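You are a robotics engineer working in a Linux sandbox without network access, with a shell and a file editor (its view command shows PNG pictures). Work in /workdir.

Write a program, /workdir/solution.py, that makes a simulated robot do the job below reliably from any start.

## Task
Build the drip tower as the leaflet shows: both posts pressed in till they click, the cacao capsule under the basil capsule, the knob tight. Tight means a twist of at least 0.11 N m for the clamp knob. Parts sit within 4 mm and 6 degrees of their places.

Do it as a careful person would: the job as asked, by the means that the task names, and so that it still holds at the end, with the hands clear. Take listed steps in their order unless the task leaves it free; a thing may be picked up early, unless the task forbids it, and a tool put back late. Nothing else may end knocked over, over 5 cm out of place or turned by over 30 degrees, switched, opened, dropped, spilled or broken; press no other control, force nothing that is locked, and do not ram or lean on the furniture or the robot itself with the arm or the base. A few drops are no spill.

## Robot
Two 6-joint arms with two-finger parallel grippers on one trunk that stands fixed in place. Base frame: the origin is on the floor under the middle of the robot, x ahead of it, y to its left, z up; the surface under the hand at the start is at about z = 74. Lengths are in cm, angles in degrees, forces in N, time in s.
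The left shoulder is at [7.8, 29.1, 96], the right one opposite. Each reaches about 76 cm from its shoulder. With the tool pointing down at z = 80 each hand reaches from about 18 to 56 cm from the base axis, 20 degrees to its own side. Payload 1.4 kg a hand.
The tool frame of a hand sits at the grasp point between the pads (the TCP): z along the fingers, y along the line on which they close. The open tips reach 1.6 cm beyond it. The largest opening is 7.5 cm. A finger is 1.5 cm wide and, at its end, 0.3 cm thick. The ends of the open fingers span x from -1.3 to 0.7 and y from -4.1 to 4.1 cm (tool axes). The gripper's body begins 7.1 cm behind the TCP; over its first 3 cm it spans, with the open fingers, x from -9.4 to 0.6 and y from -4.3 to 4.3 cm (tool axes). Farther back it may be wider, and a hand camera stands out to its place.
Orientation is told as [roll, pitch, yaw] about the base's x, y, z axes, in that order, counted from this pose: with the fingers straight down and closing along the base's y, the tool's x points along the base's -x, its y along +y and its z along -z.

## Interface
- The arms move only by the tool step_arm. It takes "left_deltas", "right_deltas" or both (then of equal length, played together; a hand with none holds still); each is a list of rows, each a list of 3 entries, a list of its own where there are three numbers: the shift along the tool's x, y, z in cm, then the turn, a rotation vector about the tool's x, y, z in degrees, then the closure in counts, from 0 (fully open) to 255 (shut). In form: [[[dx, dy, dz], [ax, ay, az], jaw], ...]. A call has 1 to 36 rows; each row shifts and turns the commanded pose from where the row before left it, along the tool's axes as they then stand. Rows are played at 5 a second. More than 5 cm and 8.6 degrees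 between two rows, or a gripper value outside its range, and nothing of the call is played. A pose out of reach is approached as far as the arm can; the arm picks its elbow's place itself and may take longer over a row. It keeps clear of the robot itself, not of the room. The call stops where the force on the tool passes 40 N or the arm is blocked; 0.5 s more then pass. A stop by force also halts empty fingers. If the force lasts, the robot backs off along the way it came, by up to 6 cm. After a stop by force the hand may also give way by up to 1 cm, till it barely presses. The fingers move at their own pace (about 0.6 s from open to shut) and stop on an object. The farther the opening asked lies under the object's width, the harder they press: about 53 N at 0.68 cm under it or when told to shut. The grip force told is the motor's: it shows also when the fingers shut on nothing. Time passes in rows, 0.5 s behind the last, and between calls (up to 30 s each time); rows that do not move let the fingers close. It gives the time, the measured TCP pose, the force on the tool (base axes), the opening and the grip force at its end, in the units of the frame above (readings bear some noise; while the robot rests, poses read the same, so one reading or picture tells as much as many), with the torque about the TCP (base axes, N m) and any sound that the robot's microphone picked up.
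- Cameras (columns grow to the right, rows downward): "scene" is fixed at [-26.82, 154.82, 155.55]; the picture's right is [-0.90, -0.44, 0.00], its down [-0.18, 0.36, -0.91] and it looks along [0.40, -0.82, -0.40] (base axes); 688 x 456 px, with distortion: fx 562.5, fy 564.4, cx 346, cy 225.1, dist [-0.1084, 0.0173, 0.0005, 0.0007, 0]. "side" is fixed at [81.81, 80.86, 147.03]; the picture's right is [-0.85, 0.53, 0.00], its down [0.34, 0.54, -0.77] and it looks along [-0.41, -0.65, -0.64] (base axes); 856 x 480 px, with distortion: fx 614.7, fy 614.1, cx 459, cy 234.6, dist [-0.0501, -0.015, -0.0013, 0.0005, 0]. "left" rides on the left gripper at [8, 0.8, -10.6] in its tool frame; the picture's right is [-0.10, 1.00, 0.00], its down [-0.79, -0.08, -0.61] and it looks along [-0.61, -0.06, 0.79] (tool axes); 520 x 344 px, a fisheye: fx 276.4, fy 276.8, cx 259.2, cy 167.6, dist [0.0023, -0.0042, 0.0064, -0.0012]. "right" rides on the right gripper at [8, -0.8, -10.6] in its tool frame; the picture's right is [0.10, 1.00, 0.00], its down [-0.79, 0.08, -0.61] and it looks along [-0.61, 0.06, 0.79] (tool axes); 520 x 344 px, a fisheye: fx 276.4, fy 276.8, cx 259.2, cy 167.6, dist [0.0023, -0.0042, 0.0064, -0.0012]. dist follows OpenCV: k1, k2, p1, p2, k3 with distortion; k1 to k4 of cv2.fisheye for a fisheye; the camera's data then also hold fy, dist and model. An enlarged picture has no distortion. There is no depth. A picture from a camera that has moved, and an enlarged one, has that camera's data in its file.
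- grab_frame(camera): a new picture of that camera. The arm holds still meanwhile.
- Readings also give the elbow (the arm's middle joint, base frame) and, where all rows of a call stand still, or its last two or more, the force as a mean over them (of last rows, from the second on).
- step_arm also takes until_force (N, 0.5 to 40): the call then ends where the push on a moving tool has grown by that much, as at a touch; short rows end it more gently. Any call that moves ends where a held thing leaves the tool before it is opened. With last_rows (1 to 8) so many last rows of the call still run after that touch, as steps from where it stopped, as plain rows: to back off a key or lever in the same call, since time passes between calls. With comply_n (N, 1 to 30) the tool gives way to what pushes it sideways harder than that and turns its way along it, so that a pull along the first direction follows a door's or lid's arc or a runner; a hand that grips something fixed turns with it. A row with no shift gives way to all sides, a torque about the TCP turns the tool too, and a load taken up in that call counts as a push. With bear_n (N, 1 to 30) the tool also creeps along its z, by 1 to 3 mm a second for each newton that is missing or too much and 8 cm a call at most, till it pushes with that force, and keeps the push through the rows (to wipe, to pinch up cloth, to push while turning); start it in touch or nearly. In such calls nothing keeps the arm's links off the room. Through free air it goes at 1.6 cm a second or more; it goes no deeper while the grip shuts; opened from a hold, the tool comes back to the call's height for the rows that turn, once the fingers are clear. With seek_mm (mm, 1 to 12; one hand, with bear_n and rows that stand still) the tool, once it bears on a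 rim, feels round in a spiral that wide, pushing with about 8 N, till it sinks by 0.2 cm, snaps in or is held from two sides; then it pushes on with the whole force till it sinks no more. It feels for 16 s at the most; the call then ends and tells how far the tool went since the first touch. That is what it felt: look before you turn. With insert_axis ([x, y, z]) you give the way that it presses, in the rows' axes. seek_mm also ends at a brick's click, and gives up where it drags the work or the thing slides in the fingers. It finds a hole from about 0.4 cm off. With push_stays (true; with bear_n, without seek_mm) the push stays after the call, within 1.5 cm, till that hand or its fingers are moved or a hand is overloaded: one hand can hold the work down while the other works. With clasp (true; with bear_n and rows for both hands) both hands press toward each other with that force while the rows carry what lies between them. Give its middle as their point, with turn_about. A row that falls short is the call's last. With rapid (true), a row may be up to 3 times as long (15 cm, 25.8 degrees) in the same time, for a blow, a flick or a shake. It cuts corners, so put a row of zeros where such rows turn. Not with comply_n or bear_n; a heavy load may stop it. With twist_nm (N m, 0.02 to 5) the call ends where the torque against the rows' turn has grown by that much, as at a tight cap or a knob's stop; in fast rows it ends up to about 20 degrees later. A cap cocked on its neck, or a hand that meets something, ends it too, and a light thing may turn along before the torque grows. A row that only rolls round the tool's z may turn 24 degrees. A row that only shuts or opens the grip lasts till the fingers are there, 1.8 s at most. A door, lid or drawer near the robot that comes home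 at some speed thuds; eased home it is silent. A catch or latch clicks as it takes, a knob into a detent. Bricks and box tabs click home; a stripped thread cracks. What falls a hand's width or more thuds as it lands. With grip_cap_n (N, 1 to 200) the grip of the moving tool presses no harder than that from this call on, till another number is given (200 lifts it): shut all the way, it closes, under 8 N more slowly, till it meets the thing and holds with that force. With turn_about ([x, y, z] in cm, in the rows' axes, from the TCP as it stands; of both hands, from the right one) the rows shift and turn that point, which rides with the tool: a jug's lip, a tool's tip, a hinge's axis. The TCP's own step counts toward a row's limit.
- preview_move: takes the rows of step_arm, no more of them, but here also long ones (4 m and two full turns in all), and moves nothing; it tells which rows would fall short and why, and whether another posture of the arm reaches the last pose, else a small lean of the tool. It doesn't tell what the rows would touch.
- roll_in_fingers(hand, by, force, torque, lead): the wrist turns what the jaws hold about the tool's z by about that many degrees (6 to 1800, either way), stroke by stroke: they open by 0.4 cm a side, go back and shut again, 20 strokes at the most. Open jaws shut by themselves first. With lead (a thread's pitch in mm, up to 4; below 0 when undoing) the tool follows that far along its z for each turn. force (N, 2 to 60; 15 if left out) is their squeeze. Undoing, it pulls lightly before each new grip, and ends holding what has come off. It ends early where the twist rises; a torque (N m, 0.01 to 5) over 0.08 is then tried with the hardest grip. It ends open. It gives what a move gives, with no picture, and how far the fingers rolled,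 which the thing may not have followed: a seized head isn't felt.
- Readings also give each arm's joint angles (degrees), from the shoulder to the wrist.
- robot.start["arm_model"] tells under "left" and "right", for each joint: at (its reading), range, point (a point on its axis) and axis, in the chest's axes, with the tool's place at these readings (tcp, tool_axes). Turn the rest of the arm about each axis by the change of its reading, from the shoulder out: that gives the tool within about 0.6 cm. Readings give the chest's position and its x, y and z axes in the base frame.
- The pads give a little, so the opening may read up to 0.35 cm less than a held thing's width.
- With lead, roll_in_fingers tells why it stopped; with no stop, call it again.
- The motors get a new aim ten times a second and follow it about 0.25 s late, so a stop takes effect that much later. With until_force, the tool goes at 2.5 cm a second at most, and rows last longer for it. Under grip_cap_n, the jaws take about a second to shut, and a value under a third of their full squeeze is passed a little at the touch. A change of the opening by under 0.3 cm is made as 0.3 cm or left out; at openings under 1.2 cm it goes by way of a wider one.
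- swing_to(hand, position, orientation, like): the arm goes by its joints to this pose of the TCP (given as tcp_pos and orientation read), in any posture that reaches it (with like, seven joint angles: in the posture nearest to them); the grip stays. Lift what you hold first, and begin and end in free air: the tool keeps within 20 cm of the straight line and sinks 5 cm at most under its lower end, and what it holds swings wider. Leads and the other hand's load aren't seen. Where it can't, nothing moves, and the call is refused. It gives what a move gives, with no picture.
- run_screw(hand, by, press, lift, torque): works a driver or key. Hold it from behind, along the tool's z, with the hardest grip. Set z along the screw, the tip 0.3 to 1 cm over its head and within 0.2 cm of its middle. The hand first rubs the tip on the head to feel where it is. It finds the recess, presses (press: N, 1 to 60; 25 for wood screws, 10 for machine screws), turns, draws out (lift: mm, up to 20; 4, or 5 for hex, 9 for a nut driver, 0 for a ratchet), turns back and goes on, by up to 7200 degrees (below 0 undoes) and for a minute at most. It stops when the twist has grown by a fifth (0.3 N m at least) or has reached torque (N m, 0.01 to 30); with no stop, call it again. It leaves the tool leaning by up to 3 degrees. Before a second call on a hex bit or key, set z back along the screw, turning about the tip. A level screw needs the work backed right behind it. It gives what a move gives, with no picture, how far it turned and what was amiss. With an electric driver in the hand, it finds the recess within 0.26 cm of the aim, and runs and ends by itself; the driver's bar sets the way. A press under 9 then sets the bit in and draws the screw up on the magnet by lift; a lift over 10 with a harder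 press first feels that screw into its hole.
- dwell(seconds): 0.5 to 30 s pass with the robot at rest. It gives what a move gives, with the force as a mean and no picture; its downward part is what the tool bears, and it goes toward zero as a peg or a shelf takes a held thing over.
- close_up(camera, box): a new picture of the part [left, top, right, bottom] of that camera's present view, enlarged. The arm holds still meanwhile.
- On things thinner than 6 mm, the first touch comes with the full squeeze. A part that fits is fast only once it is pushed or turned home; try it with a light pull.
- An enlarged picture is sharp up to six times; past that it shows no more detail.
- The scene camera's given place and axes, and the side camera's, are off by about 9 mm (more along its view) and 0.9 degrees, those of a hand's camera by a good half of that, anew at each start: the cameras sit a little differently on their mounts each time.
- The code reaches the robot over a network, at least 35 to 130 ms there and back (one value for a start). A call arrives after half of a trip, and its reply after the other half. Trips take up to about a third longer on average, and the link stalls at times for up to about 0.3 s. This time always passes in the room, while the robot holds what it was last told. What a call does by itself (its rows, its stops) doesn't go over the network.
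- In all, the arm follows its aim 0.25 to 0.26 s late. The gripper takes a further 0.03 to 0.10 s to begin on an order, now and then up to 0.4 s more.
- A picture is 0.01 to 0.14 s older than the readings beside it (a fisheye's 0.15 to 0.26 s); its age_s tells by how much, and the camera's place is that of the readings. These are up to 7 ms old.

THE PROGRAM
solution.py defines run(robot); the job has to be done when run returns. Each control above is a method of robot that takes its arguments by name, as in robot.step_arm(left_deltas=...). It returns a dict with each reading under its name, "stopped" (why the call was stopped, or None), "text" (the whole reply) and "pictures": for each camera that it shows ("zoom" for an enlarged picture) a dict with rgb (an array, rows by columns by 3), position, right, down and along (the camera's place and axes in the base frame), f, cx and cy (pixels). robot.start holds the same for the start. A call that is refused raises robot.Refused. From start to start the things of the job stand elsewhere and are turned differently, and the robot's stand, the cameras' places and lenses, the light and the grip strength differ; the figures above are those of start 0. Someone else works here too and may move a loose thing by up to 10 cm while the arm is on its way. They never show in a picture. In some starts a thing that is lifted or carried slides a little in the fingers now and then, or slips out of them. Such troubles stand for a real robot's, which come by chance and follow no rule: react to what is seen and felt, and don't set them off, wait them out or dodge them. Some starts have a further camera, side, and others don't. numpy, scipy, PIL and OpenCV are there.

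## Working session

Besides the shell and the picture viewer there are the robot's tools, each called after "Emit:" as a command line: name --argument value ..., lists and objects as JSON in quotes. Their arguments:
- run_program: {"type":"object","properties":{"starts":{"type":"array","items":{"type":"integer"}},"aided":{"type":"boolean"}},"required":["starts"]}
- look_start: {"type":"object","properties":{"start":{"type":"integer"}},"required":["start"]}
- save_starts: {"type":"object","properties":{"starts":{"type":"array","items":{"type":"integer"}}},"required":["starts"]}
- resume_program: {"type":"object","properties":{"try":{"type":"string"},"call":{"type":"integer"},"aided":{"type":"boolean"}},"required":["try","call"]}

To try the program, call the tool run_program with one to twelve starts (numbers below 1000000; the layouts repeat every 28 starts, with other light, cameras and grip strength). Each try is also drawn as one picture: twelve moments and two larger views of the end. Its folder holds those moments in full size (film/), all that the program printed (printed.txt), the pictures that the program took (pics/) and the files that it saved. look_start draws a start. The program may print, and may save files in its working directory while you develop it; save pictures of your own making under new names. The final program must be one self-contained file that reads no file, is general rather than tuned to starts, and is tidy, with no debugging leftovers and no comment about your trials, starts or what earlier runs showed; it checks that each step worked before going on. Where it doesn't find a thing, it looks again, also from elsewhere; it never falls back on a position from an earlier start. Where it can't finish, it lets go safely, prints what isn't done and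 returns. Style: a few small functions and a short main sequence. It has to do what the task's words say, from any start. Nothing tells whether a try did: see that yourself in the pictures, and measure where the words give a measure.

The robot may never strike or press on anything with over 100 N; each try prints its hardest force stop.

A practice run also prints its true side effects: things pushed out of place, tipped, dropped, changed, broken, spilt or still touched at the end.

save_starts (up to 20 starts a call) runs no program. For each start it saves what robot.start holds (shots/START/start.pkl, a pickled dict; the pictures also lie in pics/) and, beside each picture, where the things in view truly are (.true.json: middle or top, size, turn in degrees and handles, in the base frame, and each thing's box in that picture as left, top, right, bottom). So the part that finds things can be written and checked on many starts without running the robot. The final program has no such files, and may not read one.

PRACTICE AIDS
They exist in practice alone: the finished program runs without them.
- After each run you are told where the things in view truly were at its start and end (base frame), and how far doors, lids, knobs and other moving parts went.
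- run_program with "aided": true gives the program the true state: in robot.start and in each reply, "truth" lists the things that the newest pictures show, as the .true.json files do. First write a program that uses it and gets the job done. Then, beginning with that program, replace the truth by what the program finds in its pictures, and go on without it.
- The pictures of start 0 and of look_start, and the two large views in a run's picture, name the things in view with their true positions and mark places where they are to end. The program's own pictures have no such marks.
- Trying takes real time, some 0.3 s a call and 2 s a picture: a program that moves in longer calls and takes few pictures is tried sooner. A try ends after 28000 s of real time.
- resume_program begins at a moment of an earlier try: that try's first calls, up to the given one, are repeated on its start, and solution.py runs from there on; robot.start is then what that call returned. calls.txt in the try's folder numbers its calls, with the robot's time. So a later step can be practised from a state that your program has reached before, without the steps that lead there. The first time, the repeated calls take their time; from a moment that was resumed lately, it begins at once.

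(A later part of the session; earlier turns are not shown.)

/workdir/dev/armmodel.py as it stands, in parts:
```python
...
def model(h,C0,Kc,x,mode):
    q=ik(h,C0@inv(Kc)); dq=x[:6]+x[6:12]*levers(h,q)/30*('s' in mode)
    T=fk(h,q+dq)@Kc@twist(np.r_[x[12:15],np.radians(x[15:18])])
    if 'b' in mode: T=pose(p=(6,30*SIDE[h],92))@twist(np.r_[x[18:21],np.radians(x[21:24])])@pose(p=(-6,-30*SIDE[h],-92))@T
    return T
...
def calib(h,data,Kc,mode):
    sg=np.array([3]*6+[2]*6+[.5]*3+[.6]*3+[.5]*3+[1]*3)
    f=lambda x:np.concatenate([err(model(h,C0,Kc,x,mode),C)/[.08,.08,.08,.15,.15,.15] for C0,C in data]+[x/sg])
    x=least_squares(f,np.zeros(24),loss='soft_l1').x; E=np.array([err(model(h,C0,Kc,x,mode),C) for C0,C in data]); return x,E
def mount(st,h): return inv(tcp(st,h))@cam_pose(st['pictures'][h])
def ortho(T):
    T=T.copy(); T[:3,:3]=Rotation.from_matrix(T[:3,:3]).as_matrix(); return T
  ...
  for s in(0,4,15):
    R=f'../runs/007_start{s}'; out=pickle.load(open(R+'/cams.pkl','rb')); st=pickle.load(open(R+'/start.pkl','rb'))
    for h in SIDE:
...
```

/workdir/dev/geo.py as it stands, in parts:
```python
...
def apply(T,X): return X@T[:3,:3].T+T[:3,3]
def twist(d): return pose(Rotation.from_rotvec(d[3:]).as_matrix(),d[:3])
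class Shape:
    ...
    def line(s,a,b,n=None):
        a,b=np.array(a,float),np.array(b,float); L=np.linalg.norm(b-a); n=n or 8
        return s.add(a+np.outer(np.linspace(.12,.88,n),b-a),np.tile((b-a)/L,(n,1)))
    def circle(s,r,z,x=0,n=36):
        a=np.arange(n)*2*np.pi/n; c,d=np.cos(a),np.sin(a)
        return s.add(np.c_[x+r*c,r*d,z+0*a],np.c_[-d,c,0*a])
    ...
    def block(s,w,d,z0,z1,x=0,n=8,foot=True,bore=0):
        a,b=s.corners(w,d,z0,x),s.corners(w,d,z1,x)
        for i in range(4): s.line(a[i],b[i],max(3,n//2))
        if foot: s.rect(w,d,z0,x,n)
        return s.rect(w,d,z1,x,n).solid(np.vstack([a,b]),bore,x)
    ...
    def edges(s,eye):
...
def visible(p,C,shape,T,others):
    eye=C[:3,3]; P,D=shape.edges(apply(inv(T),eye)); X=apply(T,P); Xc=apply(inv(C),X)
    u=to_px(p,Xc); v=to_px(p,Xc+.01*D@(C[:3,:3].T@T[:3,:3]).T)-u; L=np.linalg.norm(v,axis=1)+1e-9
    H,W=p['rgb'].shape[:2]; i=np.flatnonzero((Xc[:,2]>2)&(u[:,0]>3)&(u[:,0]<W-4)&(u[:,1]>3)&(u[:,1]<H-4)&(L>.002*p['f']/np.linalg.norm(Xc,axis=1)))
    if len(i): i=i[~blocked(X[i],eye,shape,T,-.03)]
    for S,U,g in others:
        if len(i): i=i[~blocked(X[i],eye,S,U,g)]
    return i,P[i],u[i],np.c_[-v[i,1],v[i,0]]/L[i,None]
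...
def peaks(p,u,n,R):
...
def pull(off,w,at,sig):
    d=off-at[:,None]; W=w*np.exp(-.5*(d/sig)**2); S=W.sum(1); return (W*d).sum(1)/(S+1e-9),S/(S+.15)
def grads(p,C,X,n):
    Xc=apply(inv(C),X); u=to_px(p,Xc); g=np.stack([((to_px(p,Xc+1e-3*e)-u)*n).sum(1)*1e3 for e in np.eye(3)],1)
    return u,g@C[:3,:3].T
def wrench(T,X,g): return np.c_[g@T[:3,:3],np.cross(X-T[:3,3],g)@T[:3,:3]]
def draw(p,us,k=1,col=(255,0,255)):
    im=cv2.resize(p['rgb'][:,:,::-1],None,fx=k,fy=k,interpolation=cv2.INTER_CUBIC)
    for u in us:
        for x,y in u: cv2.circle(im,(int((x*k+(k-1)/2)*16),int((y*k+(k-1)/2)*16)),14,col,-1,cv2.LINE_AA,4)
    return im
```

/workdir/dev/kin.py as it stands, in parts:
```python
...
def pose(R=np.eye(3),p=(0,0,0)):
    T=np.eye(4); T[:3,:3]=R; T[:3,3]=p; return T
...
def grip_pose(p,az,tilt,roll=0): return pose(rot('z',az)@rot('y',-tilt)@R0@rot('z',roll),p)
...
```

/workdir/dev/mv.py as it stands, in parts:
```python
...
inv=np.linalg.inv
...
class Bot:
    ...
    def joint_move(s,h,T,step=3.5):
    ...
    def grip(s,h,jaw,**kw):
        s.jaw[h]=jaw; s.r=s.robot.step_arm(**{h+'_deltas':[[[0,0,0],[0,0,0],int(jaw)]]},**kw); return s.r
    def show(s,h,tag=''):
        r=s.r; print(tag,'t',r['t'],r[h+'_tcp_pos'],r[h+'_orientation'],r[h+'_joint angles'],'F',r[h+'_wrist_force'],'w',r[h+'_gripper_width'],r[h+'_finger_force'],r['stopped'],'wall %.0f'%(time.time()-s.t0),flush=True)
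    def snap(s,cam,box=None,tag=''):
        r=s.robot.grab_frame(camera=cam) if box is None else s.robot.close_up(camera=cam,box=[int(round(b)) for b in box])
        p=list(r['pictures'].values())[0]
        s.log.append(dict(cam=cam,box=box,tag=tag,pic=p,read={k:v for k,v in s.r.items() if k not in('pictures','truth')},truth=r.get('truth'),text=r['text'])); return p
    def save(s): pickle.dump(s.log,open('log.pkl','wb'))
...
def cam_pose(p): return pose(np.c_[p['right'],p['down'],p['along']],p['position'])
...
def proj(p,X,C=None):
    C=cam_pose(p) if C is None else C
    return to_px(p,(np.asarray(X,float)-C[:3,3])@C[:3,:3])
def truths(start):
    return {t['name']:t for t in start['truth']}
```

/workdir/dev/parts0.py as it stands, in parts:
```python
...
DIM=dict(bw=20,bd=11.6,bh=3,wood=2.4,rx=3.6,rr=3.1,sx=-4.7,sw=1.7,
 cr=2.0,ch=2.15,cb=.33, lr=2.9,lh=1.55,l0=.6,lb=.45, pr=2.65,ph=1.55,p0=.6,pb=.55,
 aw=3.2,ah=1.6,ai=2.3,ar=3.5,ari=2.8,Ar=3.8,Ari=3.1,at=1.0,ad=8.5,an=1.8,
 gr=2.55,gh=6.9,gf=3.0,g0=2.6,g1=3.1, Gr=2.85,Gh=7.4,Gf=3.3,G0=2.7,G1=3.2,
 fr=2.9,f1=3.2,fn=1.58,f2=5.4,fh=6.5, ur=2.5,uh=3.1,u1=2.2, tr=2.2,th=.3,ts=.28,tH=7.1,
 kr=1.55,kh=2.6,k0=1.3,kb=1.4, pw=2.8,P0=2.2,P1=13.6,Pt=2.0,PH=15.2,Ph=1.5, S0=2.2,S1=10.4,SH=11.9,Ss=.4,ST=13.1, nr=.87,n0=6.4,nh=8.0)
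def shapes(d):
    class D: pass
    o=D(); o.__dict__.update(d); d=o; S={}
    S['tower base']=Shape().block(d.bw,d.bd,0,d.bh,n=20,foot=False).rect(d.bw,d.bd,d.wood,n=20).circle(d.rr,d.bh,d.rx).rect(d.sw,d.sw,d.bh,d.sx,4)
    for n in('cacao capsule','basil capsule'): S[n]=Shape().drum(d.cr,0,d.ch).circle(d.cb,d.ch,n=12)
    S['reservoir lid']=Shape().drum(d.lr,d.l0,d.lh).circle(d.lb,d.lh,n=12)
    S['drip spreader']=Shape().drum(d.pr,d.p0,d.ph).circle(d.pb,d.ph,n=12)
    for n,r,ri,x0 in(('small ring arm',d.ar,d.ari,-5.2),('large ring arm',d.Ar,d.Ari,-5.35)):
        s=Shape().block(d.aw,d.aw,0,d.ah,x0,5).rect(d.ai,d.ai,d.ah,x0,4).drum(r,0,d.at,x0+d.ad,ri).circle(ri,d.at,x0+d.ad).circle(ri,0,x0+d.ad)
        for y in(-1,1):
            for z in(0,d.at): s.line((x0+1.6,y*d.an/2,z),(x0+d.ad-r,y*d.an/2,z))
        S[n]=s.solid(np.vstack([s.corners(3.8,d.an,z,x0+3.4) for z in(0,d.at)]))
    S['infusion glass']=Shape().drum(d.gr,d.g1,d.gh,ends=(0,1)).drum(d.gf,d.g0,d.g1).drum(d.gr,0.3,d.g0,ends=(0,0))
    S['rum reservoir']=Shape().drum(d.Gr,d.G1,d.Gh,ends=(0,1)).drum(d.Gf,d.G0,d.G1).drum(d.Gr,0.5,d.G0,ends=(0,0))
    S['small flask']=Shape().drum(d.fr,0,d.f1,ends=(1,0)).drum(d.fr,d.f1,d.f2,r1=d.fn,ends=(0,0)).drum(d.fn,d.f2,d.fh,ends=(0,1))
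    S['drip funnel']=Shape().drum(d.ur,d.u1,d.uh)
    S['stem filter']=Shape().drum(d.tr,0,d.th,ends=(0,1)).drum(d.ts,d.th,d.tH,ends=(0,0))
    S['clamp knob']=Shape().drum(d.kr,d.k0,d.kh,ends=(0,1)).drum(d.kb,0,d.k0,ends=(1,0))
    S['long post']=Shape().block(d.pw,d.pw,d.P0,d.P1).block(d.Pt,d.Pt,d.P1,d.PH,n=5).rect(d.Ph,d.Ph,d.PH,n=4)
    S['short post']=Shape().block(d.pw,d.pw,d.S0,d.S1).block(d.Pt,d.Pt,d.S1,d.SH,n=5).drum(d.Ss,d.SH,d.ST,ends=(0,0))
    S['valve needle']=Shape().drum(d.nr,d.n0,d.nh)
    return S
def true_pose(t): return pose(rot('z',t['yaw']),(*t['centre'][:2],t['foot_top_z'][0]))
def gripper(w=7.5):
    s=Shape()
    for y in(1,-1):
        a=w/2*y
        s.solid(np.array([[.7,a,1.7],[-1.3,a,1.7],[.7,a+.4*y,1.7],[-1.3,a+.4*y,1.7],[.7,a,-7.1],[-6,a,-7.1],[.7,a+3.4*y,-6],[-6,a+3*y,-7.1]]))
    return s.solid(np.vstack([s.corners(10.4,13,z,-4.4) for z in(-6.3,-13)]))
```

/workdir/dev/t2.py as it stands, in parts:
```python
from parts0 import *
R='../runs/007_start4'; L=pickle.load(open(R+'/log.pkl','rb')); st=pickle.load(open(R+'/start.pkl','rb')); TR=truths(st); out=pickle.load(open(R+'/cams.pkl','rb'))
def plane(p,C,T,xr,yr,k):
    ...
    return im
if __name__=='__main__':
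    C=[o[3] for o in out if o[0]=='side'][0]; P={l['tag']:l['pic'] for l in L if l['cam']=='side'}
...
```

View /workdir/tmp/a.png

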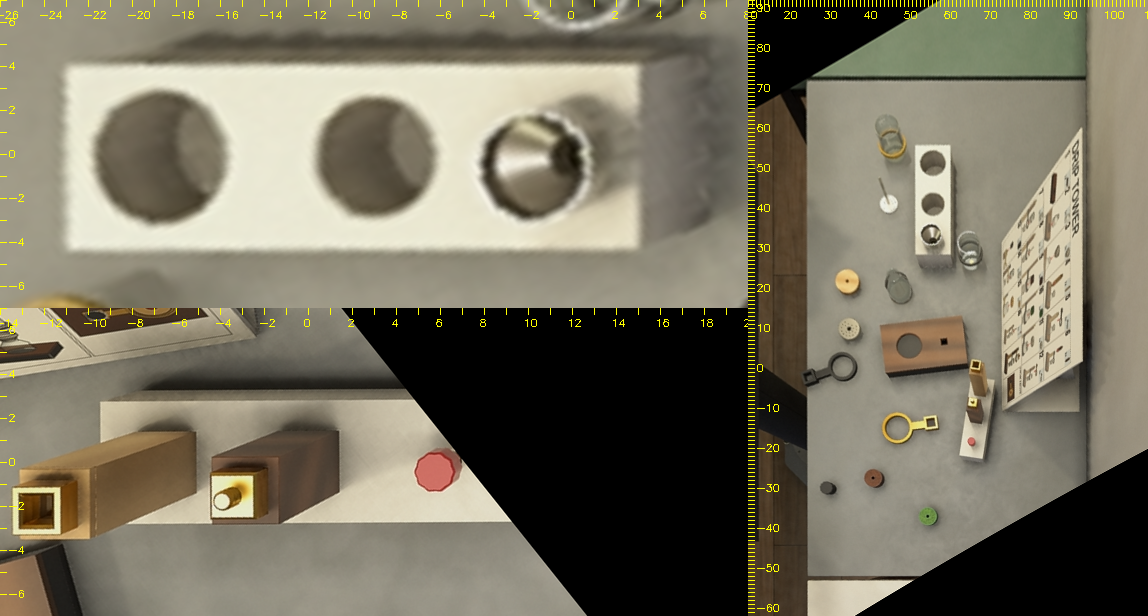

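```bash
cd /workdir/dev; python3 - <<'EOF'
import json,glob
for s in range(20):
    th={}
    for f in glob.glob(f'../shots/{s}/pics/*.true.json'):
        for t in json.load(open(f))['things']: th[t['name']]=t
    print(s,[(n,t['tilt'],t['foot_top_z']) for n,t in th.items() if t['tilt']>0])
EOF
python3 - <<'EOF'
import re
s=open('parts0.py').read()
s=s.replace("nr=.87,","Fa=-23,Fb=3.25,Fd=8.4,Fh=4.6,F1=-8.8,F2=-18.6,Fr1=2.8,Fr2=3.1,Ql=19.6,Qd=5.6,Qh=4.6,nr=.87,")
s=s.replace("    return S\n","""    S['funnel rack']=Shape().block(d.Fb-d.Fa,d.Fd,0,d.Fh,(d.Fa+d.Fb)/2,16,foot=False).circle(d.Fr1,d.Fh,d.F1).circle(d.Fr2,d.Fh,d.F2)
    S['post rack']=Shape().block(d.Ql,d.Qd,0,d.Qh,0,16,foot=False)
    return S
def bodies(TR):
    B={n:true_pose(t) for n,t in TR.items()}
    for n,m in(('funnel rack','drip funnel'),('post rack','short post')): B[n]=B[m].copy(); B[n][2,3]=74
    return B
""")
open('parts0.py','w').write(s)
EOF
cat > ba.py <<'EOF'
from parts0 import *
from armmodel import *
import scipy.sparse as sp
np.set_printoptions(precision=2,suppress=True,linewidth=170)
G=gripper(); cams=[]; bods={}; B0={}
for s in(0,4,15):
    R=f'../runs/007_start{s}'; L=pickle.load(open(R+'/log.pkl','rb')); out=pickle.load(open(R+'/cams.pkl','rb')); st=pickle.load(open(R+'/start.pkl','rb'))
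    for n,T in bodies(truths(st)).items(): bods[s,n]=T; B0[s,n]=T.copy()
    for h in SIDE:
        Kc=ortho(mount(st,h)); x,E=calib(h,[(ortho(o[2]),ortho(o[3])) for o in out if o[0]==h and o[4]>.66],Kc,'sb')
        for o in out:
            if o[0]==h: cams.append(dict(s=s,h=h,C0=ortho(o[2]),C=model(h,ortho(o[2]),Kc,x,'sb'),pics=[l['pic'] for l in L[o[5]+1:o[5]+3]],K=inv(Kc)))
    for o in out:
        if o[1] is None: cams.append(dict(s=s,h=o[0],C0=ortho(o[2]),C=ortho(o[3]),pics=[l['pic'] for l in L if l['cam']==o[0] and l['box'] is not None],K=None))
    del L
dim=dict(DIM); keys=list(dim); bk=list(bods); nb=len(bk); N=6*len(cams)+6*nb+len(keys)
for sig in(4,3,2,1.5,1.2,1,1):
    S=shapes(dim); dS={}
    for j,k in enumerate(keys):
        S2=shapes({**dim,k:dim[k]+.001})
        for n in S:
            e=np.array([9.,7,20])
            if np.abs(S2[n].edges(e)[0]-S[n].edges(e)[0]).max()>1e-6: dS.setdefault(n,[]).append((j,S2[n]))
    H=np.zeros((N,N)); b=np.zeros(N); stat={}
    for ci,c in enumerate(cams):
        C=c['C']; s=c['s']
        for p in c['pics']:
            for n in S:
                T=bods[s,n]; occ=[(S[m],bods[s,m],.05) for m in S if m!=n and not('rack' in m and T[2,3]>74.2) and np.linalg.norm(bods[s,m][:3,3]-T[:3,3])<30]+([(G,C@c['K'],.6)] if c['K'] is not None else [])
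                i,P,u,nn=visible(p,C,S[n],T,occ)
                if len(i)<5: continue
                X=apply(T,P); off,w=peaks(p,u,nn,int(3*sig)+1); r,cf=pull(off,w,0*u[:,0],sig); _,g=grads(p,C,X,nn); eye=apply(inv(T),C[:3,3])
                J=np.c_[-wrench(C,X,g),wrench(T,X,g),np.array([((S2.edges(eye)[0][i]-P)*(g@T[:3,:3])).sum(1)*1e3 for j,S2 in dS[n]]).T]
                k=6*len(cams)+6*bk.index((s,n)); idx=np.r_[6*ci:6*ci+6,k:k+6,[N-len(keys)+j for j,_ in dS[n]]]
                H[np.ix_(idx,idx)]+=(J.T*cf)@J*.1; b[idx]+=J.T@(cf*r)*.1*1.3; stat.setdefault(n,[]).append(cf.mean())
            p.pop('smooth',None)
        H[6*ci:6*ci+6,6*ci:6*ci+6]+=np.diag([10]*3+[1e4]*3)
    for j,k in enumerate(bk):
        D=inv(B0[k])@bods[k]; d=np.r_[D[:3,3],Rotation.from_matrix(D[:3,:3]).as_rotvec()]; loose=k[1] in('rum reservoir','valve needle')
        W=1/np.array([.03,.03,.002 if B0[k][2,3]<74.1 and not loose else .03,.05 if loose else .0005,.05 if loose else .0005,.005])**2
        if 'rack' in k[1]: W[:2]=1/.05**2
        a=6*len(cams)+6*j; H[a:a+6,a:a+6]+=np.diag(W); b[a:a+6]-=W*d
    a=N-len(keys); H[a:,a:]+=np.eye(len(keys))*25
    x=np.linalg.solve(H,b)
    for ci,c in enumerate(cams): c['C']=c['C']@twist(x[6*ci:6*ci+6])
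    for j,k in enumerate(bk): a=6*len(cams)+6*j; bods[k]=bods[k]@twist(x[a:a+6])
    for j,k in enumerate(keys): dim[k]+=x[N-len(keys)+j]
    print(sig,np.abs(x[-len(keys):]).max(),flush=True)
print({n:round(float(np.mean(v)),2) for n,v in stat.items()}); print(', '.join(f'{k}={v:.3f}' for k,v in dim.items()))
pickle.dump((dim,bods,[{k:v for k,v in c.items() if k!='pics'} for c in cams]),open('ba.pkl','wb'))
for s in(0,4,15):
    for h in SIDE:
        cs=[c for c in cams if c['s']==s and c['h']==h]; x,E=calib(h,[(c['C0'],c['C']) for c in cs],inv(cs[0]['K']),'sb'); print(s,h,'rms',E.std(0),'off',x[:6],'sag',x[7:11],'mount',x[12:18],x[18:])
EOF
time python3 ba.py
```

```text
0 [('valve needle', 2, [74.5, 82.5])]
1 [('valve needle', 2, [74.5, 82.5])]
2 [('valve needle', 2, [74.5, 82.5])]
3 [('valve needle', 2, [74.5, 82.5])]
4 [('valve needle', 2, [74.5, 82.5])]
5 [('rum reservoir', 27, [72.4, 82.4]), ('valve needle', 2, [74.5, 82.5])]
6 [('valve needle', 2, [74.5, 82.5])]
7 [('valve needle', 2, [74.5, 82.5])]
8 [('valve needle', 2, [74.5, 82.5])]
9 [('valve needle', 2, [74.5, 82.5])]
10 [('valve needle', 2, [74.5, 82.5])]
11 [('valve needle', 2, [74.5, 82.5])]
12 [('valve needle', 2, [74.5, 82.5])]
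13 [('rum reservoir', 96, [72.3, 82.3]), ('valve needle', 2, [74.5, 82.5])]
14 [('rum reservoir', 27, [72.1, 82.7]), ('valve needle', 2, [74.5, 82.5])]
15 [('valve needle', 2, [74.5, 82.5])]
16 [('valve needle', 2, [74.5, 82.5])]
17 [('valve needle', 2, [74.5, 82.5])]
18 [('valve needle', 2, [74.5, 82.5])]
19 [('valve needle', 2, [74.5, 82.5])]
4 0.5005190080877027
3 0.3454172311685824
2 0.33573909116852113
1.5 0.21039467163839584
1.2 0.06819509481865872
1 0.05554314614345606
1 0.08415440239690057
{'tower base': 0.79, 'cacao capsule': 0.8, 'basil capsule': 0.8, 'drip spreader': 0.75, 'small ring arm': 0.81, 'large ring arm': 0.8, 'infusion glass': 0.73, 'clamp knob': 0.81, 'funnel rack': 0.78, 'post rack': 0.72, 'rum reservoir': 0.68, 'drip funnel': 0.75, 'stem filter': 0.83, 'long post': 0.79, 'short post': 0.74, 'valve needle': 0.78, 'reservoir lid': 0.82, 'small flask': 0.73}
bw=19.982, bd=11.590, bh=2.948, wood=2.383, rx=3.533, rr=3.006, sx=-4.982, sw=1.424, cr=2.157, ch=2.119, cb=0.365, lr=2.875, lh=1.497, l0=0.570, lb=0.298, pr=2.558, ph=1.576, p0=0.490, pb=0.502, aw=3.179, ah=1.553, ai=2.097, ar=3.471, ari=2.710, Ar=3.747, Ari=3.013, at=0.945, ad=8.498, an=1.786, gr=2.425, gh=6.774, gf=2.994, g0=3.460, g1=3.460, Gr=2.726, Gh=7.304, Gf=3.296, G0=3.263, G1=3.263, fr=2.794, f1=3.675, fn=1.496, f2=5.543, fh=6.415, ur=2.378, uh=3.094, u1=1.806, tr=2.184, th=0.428, ts=0.288, tH=7.100, kr=1.550, kh=2.484, k0=1.300, kb=1.388, pw=2.793, P0=2.114, P1=13.568, Pt=1.862, PH=15.178, Ph=1.409, S0=2.038, S1=10.329, SH=11.785, Ss=0.360, ST=13.100, Fa=-23.038, Fb=2.996, Fd=8.395, Fh=4.445, F1=-9.020, F2=-18.814, Fr1=2.726, Fr2=3.023, Ql=19.000, Qd=5.584, Qh=4.471, nr=0.854, n0=6.486, nh=7.905
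0 left rms [0.04 0.04 0.03 0.05 0.05 0.1 ] off [ 0.12 -0.59  0.46 -4.26 -0.57  4.61] sag [ 0.28 -0.2   0.52  1.31] mount [-0.21  0.2  -0.97  0.09  0.24  0.13] [-1.77  0.51  0.16  0.44 -0.11 -0.01]
0 right rms [0.03 0.04 0.02 0.03 0.05 0.09] off [ 0.09 -0.29  0.25 -2.18  0.42  1.14] sag [0.38 0.12 0.31 1.14] mount [ 0.03 -0.27 -0.55  0.19 -0.33 -0.19] [-0.74 -0.03  0.05 -0.06 -0.7   0.01]
4 left rms [0.04 0.04 0.02 0.04 0.04 0.09] off [-0.68  0.27  0.7   0.07 -2.18  1.06] sag [0.32 0.06 0.35 1.01] mount [-0.29 -0.2  -0.15 -0.4   0.03  0.07] [ 0.31  0.21 -0.09  0.23 -1.19  0.07]
4 right rms [0.03 0.03 0.03 0.04 0.03 0.08] off [-0.65 -0.42  0.18  3.05 -2.16  2.32] sag [ 0.43 -0.17  0.49  1.24] mount [ 0.14  0.5   0.61 -0.1  -0.04  0.  ] [ 1.17 -0.35 -0.32 -0.39 -0.31 -0.07]
15 left rms [0.05 0.06 0.03 0.04 0.06 0.08] off [ 0.33  0.04  0.57 -3.09  1.87  0.18] sag [ 0.43 -0.06  0.48  1.96] mount [ 0.37  0.18 -0.28  0.26  0.02 -0.11] [-1.07 -0.26 -0.01 -0.03 -1.03 -0.04]
15 right rms [0.03 0.05 0.03 0.07 0.05 0.07] off [ 1.09  0.38  0.25  2.42  4.57 -2.14] sag [0.35 0.07 0.79 1.46] mount [-0.12 -0.68  0.06  0.45 -0.29 -0.27] [ 1.06  0.71 -0.07 -0.19 -0.98  0.11]
real	1m26.986s
user	1m26.065s
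sys	0m0.575s
```

```bash
cd /workdir
cat > dev/cal4.py <<'EOF'
from armmodel import *
dim,bods,cams=pickle.load(open('/workdir/dev/ba.pkl','rb'))
CAL={}
for h in SIDE:
    cs=[c for c in cams if c['s']==4 and c['h']==h]; Kc=inv(cs[0]['K']); CAL[h]=(calib(h,[(c['C0'],c['C']) for c in cs],Kc,'sb')[0],Kc)
def true_cam(h,p): x,Kc=CAL[h]; return model(h,ortho(cam_pose(p)),Kc,x,'sb')
def true_tcp(h,T): x,Kc=CAL[h]; x=x.copy(); x[12:18]=0; return model(h,T@Kc,Kc,x,'sb')@inv(Kc)
def aim(h,W):
    T=W.copy()
    for _ in range(5): T=W@inv(true_tcp(h,T))@T
    return T
EOF
cat > solution.py <<'EOF'
import sys; sys.path.insert(0,'/workdir/dev')
from cal4 import *
def run(robot):
    b=Bot(robot)
    try:
        b.joint_move('left',grip_pose((32,25,100),-20,20))
        b.joint_move('right',aim('right',grip_pose((34,-20,93),0,0)))
        b.joint_move('left',aim('left',grip_pose((36,14,103),-90,38)))
        for az in (0,90,-90,45):
            b.joint_move('right',aim('right',grip_pose((34,-20,93),az,0)))
            for jaw in (0,255):
                b.r=b.robot.dwell(seconds=.5); b.grip('right',jaw); b.show('right')
                p=b.snap('left',None,f'full{az}_{jaw}'); u=proj(p,[34,-20,99],true_cam('left',p)); print(u)
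                b.snap('left',np.clip([u[0]-85,u[1]-85,u[0]+85,u[1]+85],0,[520,344,520,344]),f'z{az}_{jaw}')
                u=proj(p,[34,-20,94],true_cam('left',p)); b.snap('left',np.clip([u[0]-40,u[1]-40,u[0]+40,u[1]+40],0,[520,344,520,344]),f'tip{az}_{jaw}')
        for jaw in (0,64,128,192,230,255):
            b.grip('right',jaw); b.show('right'); b.snap('right',None,f'own{jaw}'); b.snap('right',[160,100,360,240],f'ownz{jaw}')
    finally: b.save()
EOF
cd dev; python3 -c "
from cal4 import *
print(ik('left',aim('left',grip_pose((36,14,103),-90,38))))
for az in (0,90,-90,45): print(ik('right',aim('right',grip_pose((34,-20,93),az,0))))"
```

```text
[ 17.9004295    6.16342864  88.6457925   71.73616265  55.45410684
 -69.52560703]
[ 18.8114837   13.42240081 100.39970796  63.23328901  91.69783476
  15.76589854]
[ 29.24362187   8.48010741 106.25723755  62.2626392   91.67434542
 -63.8016247 ]
[ 12.94404815   1.96017405 113.59376154  61.62428575  91.71793276
  99.89831049]
[ 24.67499241  13.21337928 100.5965926   63.19786915  91.68266137
 -23.3704111 ]
```

Emit:
run_program --starts '[4]' --aided true

```text
start 4: the program ran to its end; ended at 45 s after 65 calls; force stops 0; side effects: none; picture: runs/008_start4/film.png
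truly, at the start (base frame, cm): tower base middle [54.6, 4.5, 75.5], turned -173.0 degrees; small flask middle [48.3, 18.7, 77.2], turned -19.0 degrees; drip funnel middle [57.2, 28.0, 79.1], turned -90.0 degrees; small ring arm middle [30.8, -1.0, 74.8], turned 20.0 degrees; large ring arm middle [50.7, -14.7, 74.8], turned -172.0 degrees; infusion glass middle [66.0, 25.9, 77.4], turned 65.0 degrees; stem filter middle [45.4, 40.7, 77.6], turned -148.0 degrees; cacao capsule middle [42.0, -27.7, 75.1], turned -114.0 degrees; basil capsule middle [55.4, -37.1, 75.1], turned -146.0 degrees; drip spreader middle [35.9, 9.0, 74.8], turned -85.0 degrees; rum reservoir middle [47.2, 52.4, 77.7], turned 30.0 degrees; reservoir lid middle [35.5, 20.7, 74.8], turned -146.0 degrees; valve needle middle [66.6, -20.3, 78.5], turned -99.0 degrees; long post middle [68.6, -7.4, 84.0], turned -99.0 degrees; short post middle [67.6, -13.8, 83.0], turned -99.0 degrees; clamp knob middle [30.8, -30.2, 75.3], turned 38.0 degrees
truly, at the end (base frame, cm): tower base middle [54.6, 4.5, 75.5], turned -173.0 degrees; small flask middle [48.3, 18.7, 77.2], turned -19.0 degrees; drip funnel middle [57.2, 28.0, 79.1], turned -90.0 degrees; small ring arm middle [30.8, -1.0, 74.8], turned 20.0 degrees; large ring arm middle [50.7, -14.7, 74.8], turned -172.0 degrees; infusion glass middle [66.0, 25.9, 77.4], turned 65.0 degrees; stem filter middle [45.4, 40.7, 77.6], turned -148.0 degrees; cacao capsule middle [42.0, -27.7, 75.1], turned -114.0 degrees; basil capsule middle [55.4, -37.1, 75.1], turned -146.0 degrees; drip spreader middle [35.9, 9.0, 74.8], turned -85.0 degrees; rum reservoir middle [47.2, 52.4, 77.7], turned 30.0 degrees; reservoir lid middle [35.5, 20.7, 74.8],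 turned -146.0 degrees; valve needle middle [66.6, -20.3, 78.5], turned -99.0 degrees; long post middle [68.6, -7.4, 84.0], turned -99.0 degrees; short post middle [67.6, -13.8, 83.0], turned -99.0 degrees; clamp knob middle [30.8, -30.2, 75.3], turned 38.0 degrees
 t 7.8 [34.08, -19.68, 93.03] [-1.0, -3.2, 3.0] [18.8, 13.4, 0.0, 100.4, 63.4, 91.8, 15.8] F [-1.5, -0.4, 0.1] w 7.52 0.1 None wall 4
[263.94096679 191.35966123]
 t 10.2 [34.16, -19.67, 93.04] [-1.0, -3.0, 3.1] [18.8, 13.7, 0.0, 100.1, 63.6, 91.8, 15.7] F [3.0, 1.6, 0.4] w 0.0 38.6 None wall 7
[263.90861123 191.33582595]
 t 15.5 [34.41, -19.28, 93.26] [-3.5, 0.2, 92.8] [29.1, 8.6, 0.0, 106.3, 62.0, 91.7, -63.8] F [1.6, -0.6, -0.3] w 7.48 0.1 None wall 10
[263.97329183 191.31182299]
 t 17.9 [34.36, -19.3, 93.27] [-3.4, 0.2, 92.7] [29.1, 8.6, 0.0, 106.3, 62.2, 91.7, -63.7] F [-0.9, 0.4, -0.7] w 0.0 33.5 None wall 13
[263.99579658 191.24055301]
 t 25.6 [33.9, -19.64, 93.15] [3.3, -1.4, -86.8] [13.1, 1.8, 0.0, 113.7, 61.5, 91.9, 99.8] F [-0.2, 0.5, -0.2] w 7.52 0.1 None wall 18
[264.02973423 191.19705055]
 t 28.0 [33.89, -19.66, 93.14] [3.2, -1.4, -86.7] [13.1, 1.8, 0.0, 113.7, 61.5, 91.9, 99.7] F [-0.3, -0.7, -0.3] w 0.0 33.5 None wall 20
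[263.98222078 191.19918465]
 t 34.5 [34.26, -19.51, 93.22] [-2.6, -2.3, 47.6] [24.5, 13.1, 0.0, 100.6, 63.2, 91.5, -23.1] F [-0.5, -0.9, 0.3] w 7.48 0.1 None wall 24
[264.04741818 191.16603246]
 t 37.2 [34.29, -19.52, 93.23] [-2.6, -2.3, 47.7] [24.5, 13.1, 0.0, 100.5, 63.2, 91.5, -23.3] F [-0.8, -0.7, -0.2] w 0.0 36.8 None wall 27
[264.04246313 191.1095348 ]
 t 38.7 [34.34, -19.5, 93.15] [-2.5, -2.1, 47.8] [24.5, 13.3, 0.0, 100.4, 63.3, 91.5, -23.3] F [-0.2, -0.3, 0.2] w 7.48 0.0 None wall 29
 t 39.8 [34.34, -19.52, 93.15] [-2.5, -2.1, 47.7] [24.4, 13.3, 0.0, 100.4, 63.3, 91.5, -23.3] F [-0.8, 0.1, 0.0] w 5.6 0.0 None wall 30
 t 40.9 [34.33, -19.49, 93.15] [-2.5, -2.1, 47.7] [24.5, 13.3, 0.0, 100.4, 63.3, 91.5, -23.2] F [0.6, -0.3, -0.8] w 3.68 0.2 None wall 31
 t 42.3 [34.33, -19.5, 93.15] [-2.5, -2.1, 47.7] [24.5, 13.3, 0.0, 100.4, 63.3, 91.5, -23.2] F [-0.8, 0.4, -0.1] w 1.88 0.1 None wall 33
 t 43.4 [34.33, -19.5, 93.15] [-2.5, -2.1, 47.7] [24.5, 13.3, 0.0, 100.4, 63.3, 91.5, -23.2] F [-0.6, 0.2, 0.0] w 0.76 0.1 None wall 34
 t 44.4 [34.33, -19.5, 93.15] [-2.5, -2.1, 47.7] [24.5, 13.3, 0.0, 100.4, 63.3, 91.5, -23.2] F [0.2, -0.9, -0.5] w 0.0 38.4 None wall 35
```

```bash
cd /workdir/dev; cat > t3.py <<'EOF'
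from t2 import plane
from cal4 import *
import glob
R=sorted(glob.glob('../runs/*'))[-1]; L={l['tag']:l for l in pickle.load(open(R+'/log.pkl','rb'))}
ims=[]
for tag,ax in(('z0_0','xz'),('z0_255','xz'),('z90_0','yz'),('z90_255','yz')):
    l=L[tag]; T=true_tcp('right',tcp(l['read'],'right')); C=true_cam('left',l['pic']); w=l['read']['right_gripper_width']
    if ax=='xz': A=T@pose(np.array([[1,0,0],[0,0,1],[0,-1,0.]]),(0,w/2,0)); ims.append(plane(l['pic'],C,A,(-12,11),(-3,17),24))
    else: A=T@pose(np.array([[0,0,-1],[1,0,0],[0,-1,0.]]),(0,0,0)); ims.append(plane(l['pic'],C,A,(-12,11),(-3,17),24))
cv2.imwrite('../tmp/a.png',np.vstack([np.hstack(ims[:2]),np.hstack(ims[2:])]))
EOF
python3 t3.py
```

```text
(no output)
```

View /workdir/tmp/a.png

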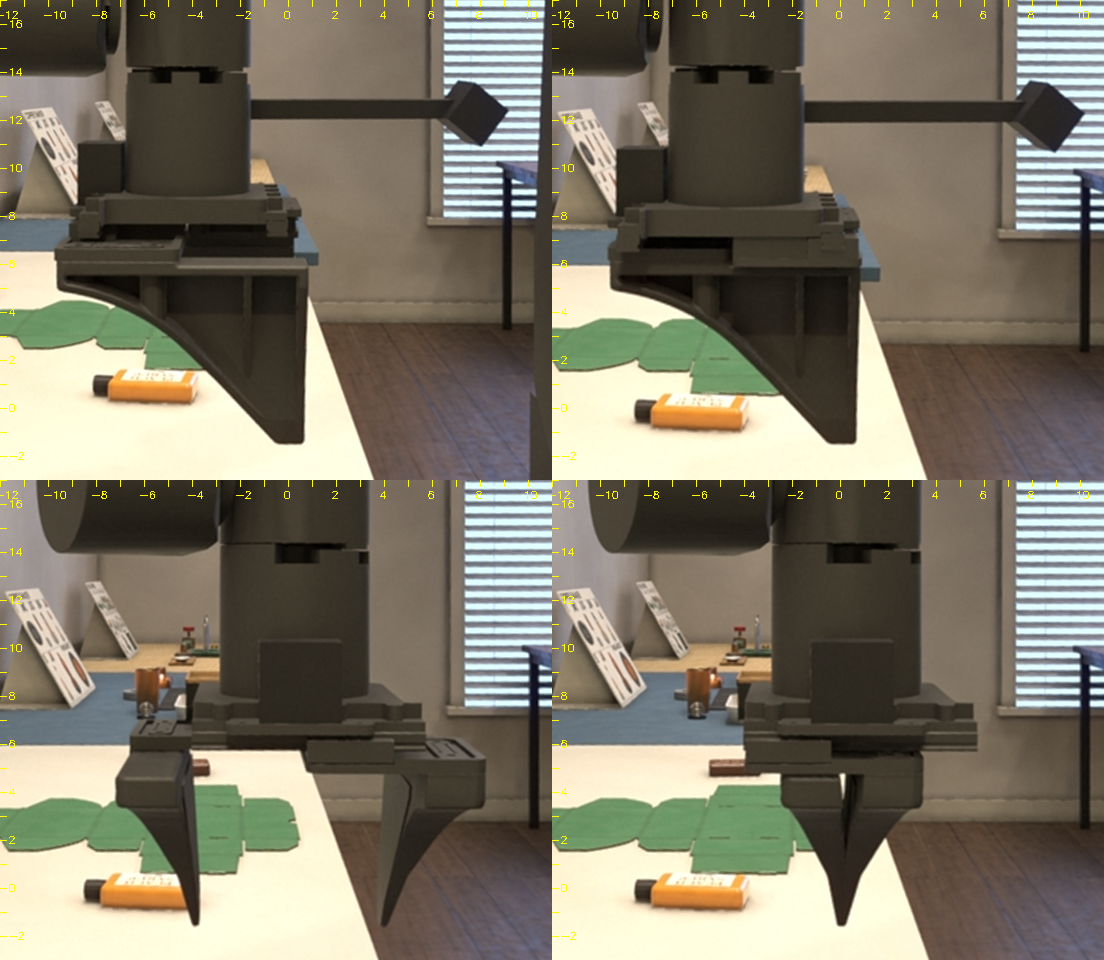

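```bash
cd /workdir
cd dev; cat > layouts.py <<'EOF'
from parts0 import *
import json,glob
def truth(s):
    th={}
    for f in glob.glob(f'/workdir/shots/{s}/pics/*.true.json'):
        for t in json.load(open(f))['things']: th[t['name']]=t
    return th
if __name__=='__main__':
  S=shapes(pickle.load(open('ba.pkl','rb'))[0]); ims=[]; k=3.6
  for s in range(20):
    B=bodies(truth(s)); im=np.full((int(72*k),int(125*k),3),235,np.uint8); px=lambda X:np.c_[(68-X[:,1])*k,(86-X[:,0])*k].astype(np.int32)
    for x in(20,30,40,50,60,70,80): cv2.line(im,*map(tuple,px(np.array([[x,70],[x,-60]])).tolist()),(215,215,215))
    cv2.line(im,*map(tuple,px(np.array([[10,0],[90,0]])).tolist()),(215,215,215))
    for y in(30,-30): cv2.circle(im,tuple(px(np.array([[6,y]]))[0].tolist()),int(48*k),(200,170,120))
    for n in list(S)[::-1]:
        P=apply(B[n],S[n].P); c={'tower base':(40,90,170),'basil capsule':(0,160,0),'large ring arm':(0,170,220),'rum reservoir':(0,170,220),'small flask':(200,120,0),'stem filter':(200,0,200)}.get(n,(90,90,90))
        for u in px(P): cv2.circle(im,tuple(u.tolist()),1,c,-1)
    cv2.putText(im,str(s),(4,16),0,.6,(0,0,255),2); im[-1]=0; im[:,-1]=0; ims.append(im)
  cv2.imwrite('../tmp/a.png',np.vstack([np.hstack(ims[i:i+4]) for i in range(0,20,4)]))
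EOF
python3 layouts.py
```

```text
(no output)
```

View /workdir/tmp/a.png

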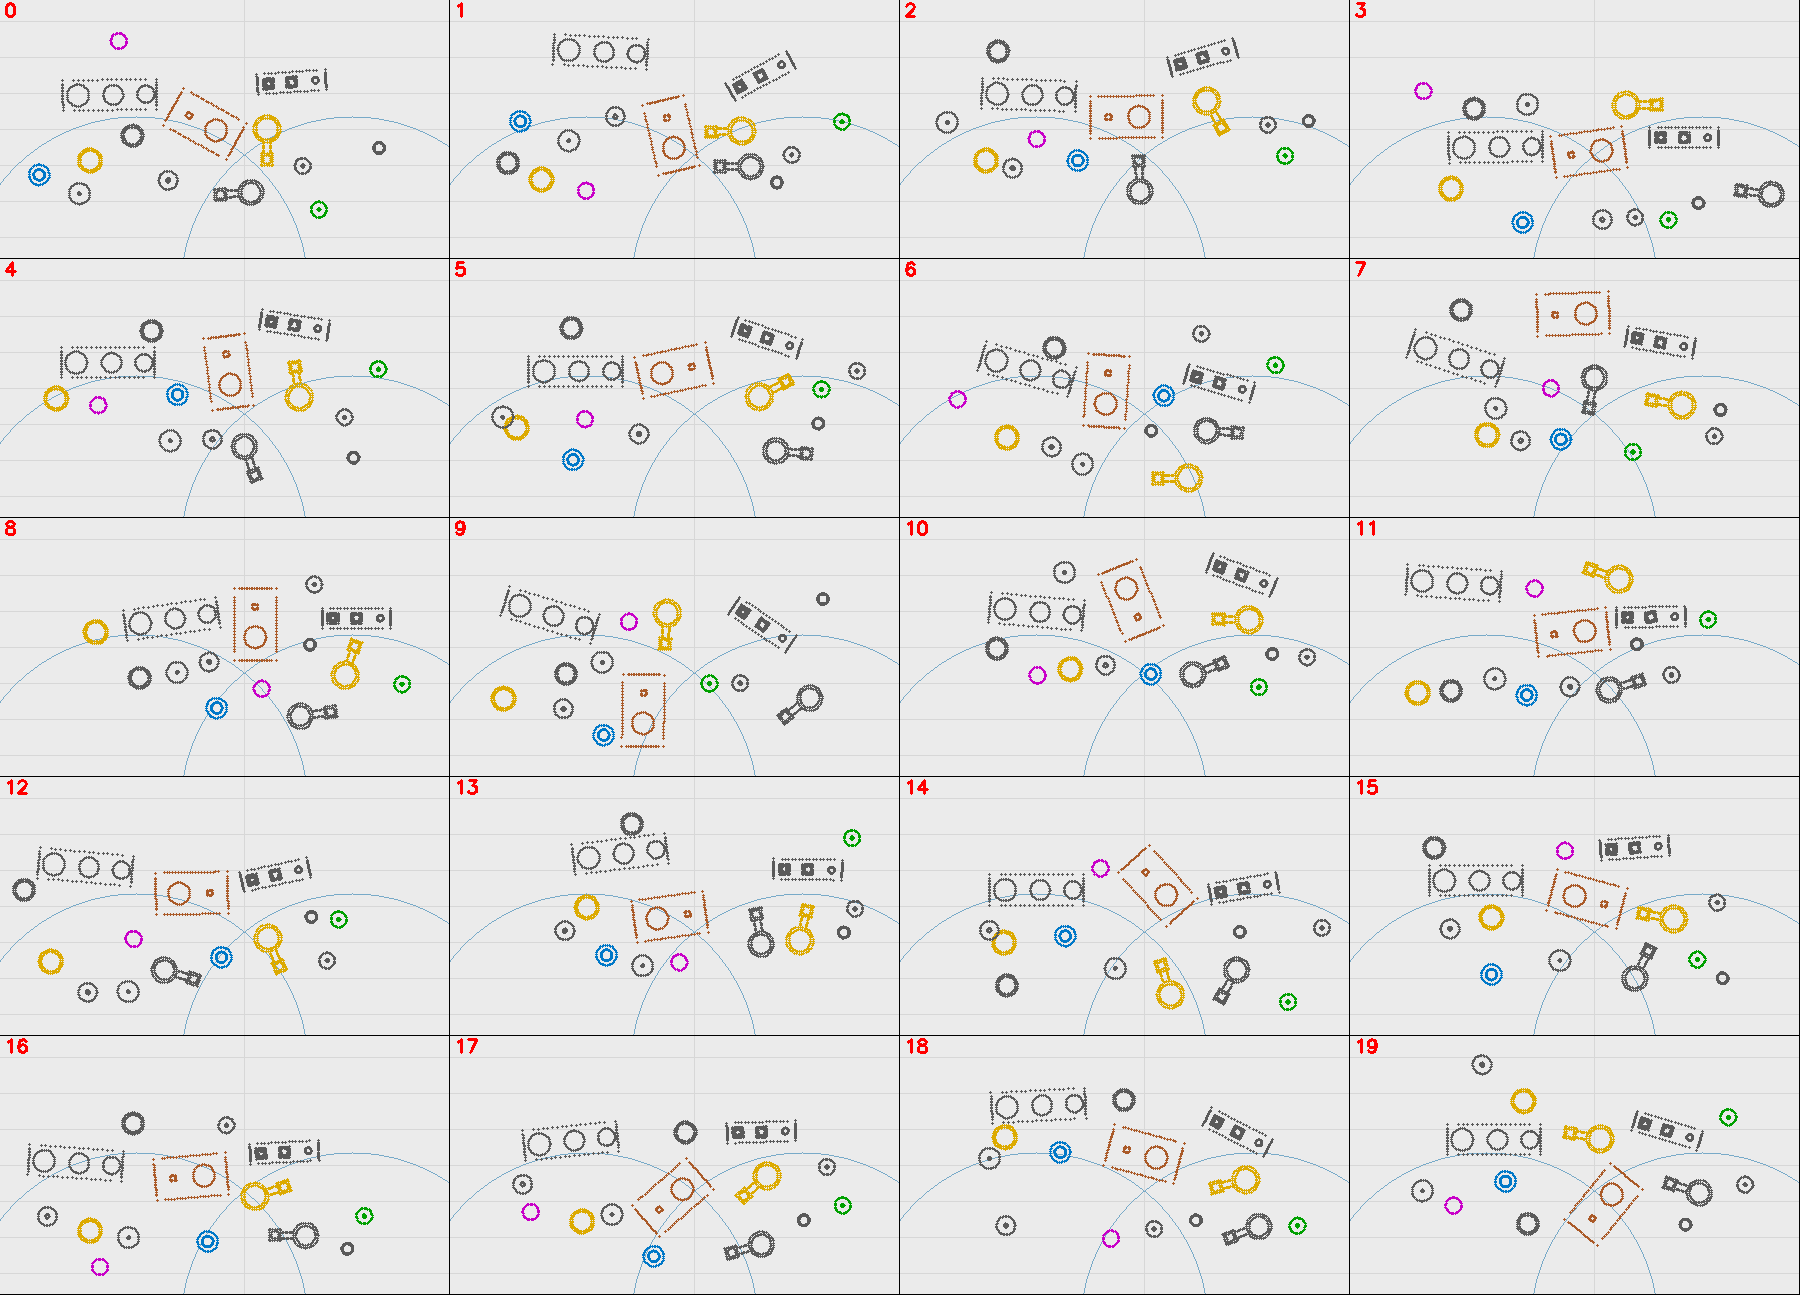

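```bash
cd /workdir
cd dev; cat > t4.py <<'EOF'
from cal4 import *
from t2 import plane
L={l['tag']:l for l in pickle.load(open('../runs/008_start4/log.pkl','rb'))}
ims=[]
for tag in('ownz0','ownz128'):
    l=L[tag]; p=l['pic']; T=true_tcp('right',tcp(l['read'],'right')); C=true_cam('right',p); w=l['read']['right_gripper_width']/2
    s=Shape()
    for y in(1,-1): s.line((.7,y*w,1.45),(.7,y*w,-3)).line((-.5,y*w,1.45),(-4,y*w,-2.25)).line((-.5,y*w,1.45),(.7,y*w,1.45)).line((.7,y*(w+.3),1.45),(.7,y*(w+1.5),-2.5))
    p['rgb']=(255*(p['rgb']/255.)**.6).astype(np.uint8); ims.append(draw(p,[proj(p,apply(T,s.P),C)],1.5))
A=np.hstack(ims); rows=[]
for s in range(20):
    st=pickle.load(open(f'../shots/{s}/start.pkl','rb')); p=st['pictures']['side']; rows.append(plane(p,cam_pose(p),pose(p=(0,0,74)),(5,105),(-70,85),1.56)[:241,:156])
B=np.vstack([np.hstack(rows[:10]),np.hstack(rows[10:])]); cv2.imwrite('../tmp/a.png',np.vstack([A,B]))
EOF
python3 t4.py
```

```text
(no output)
```

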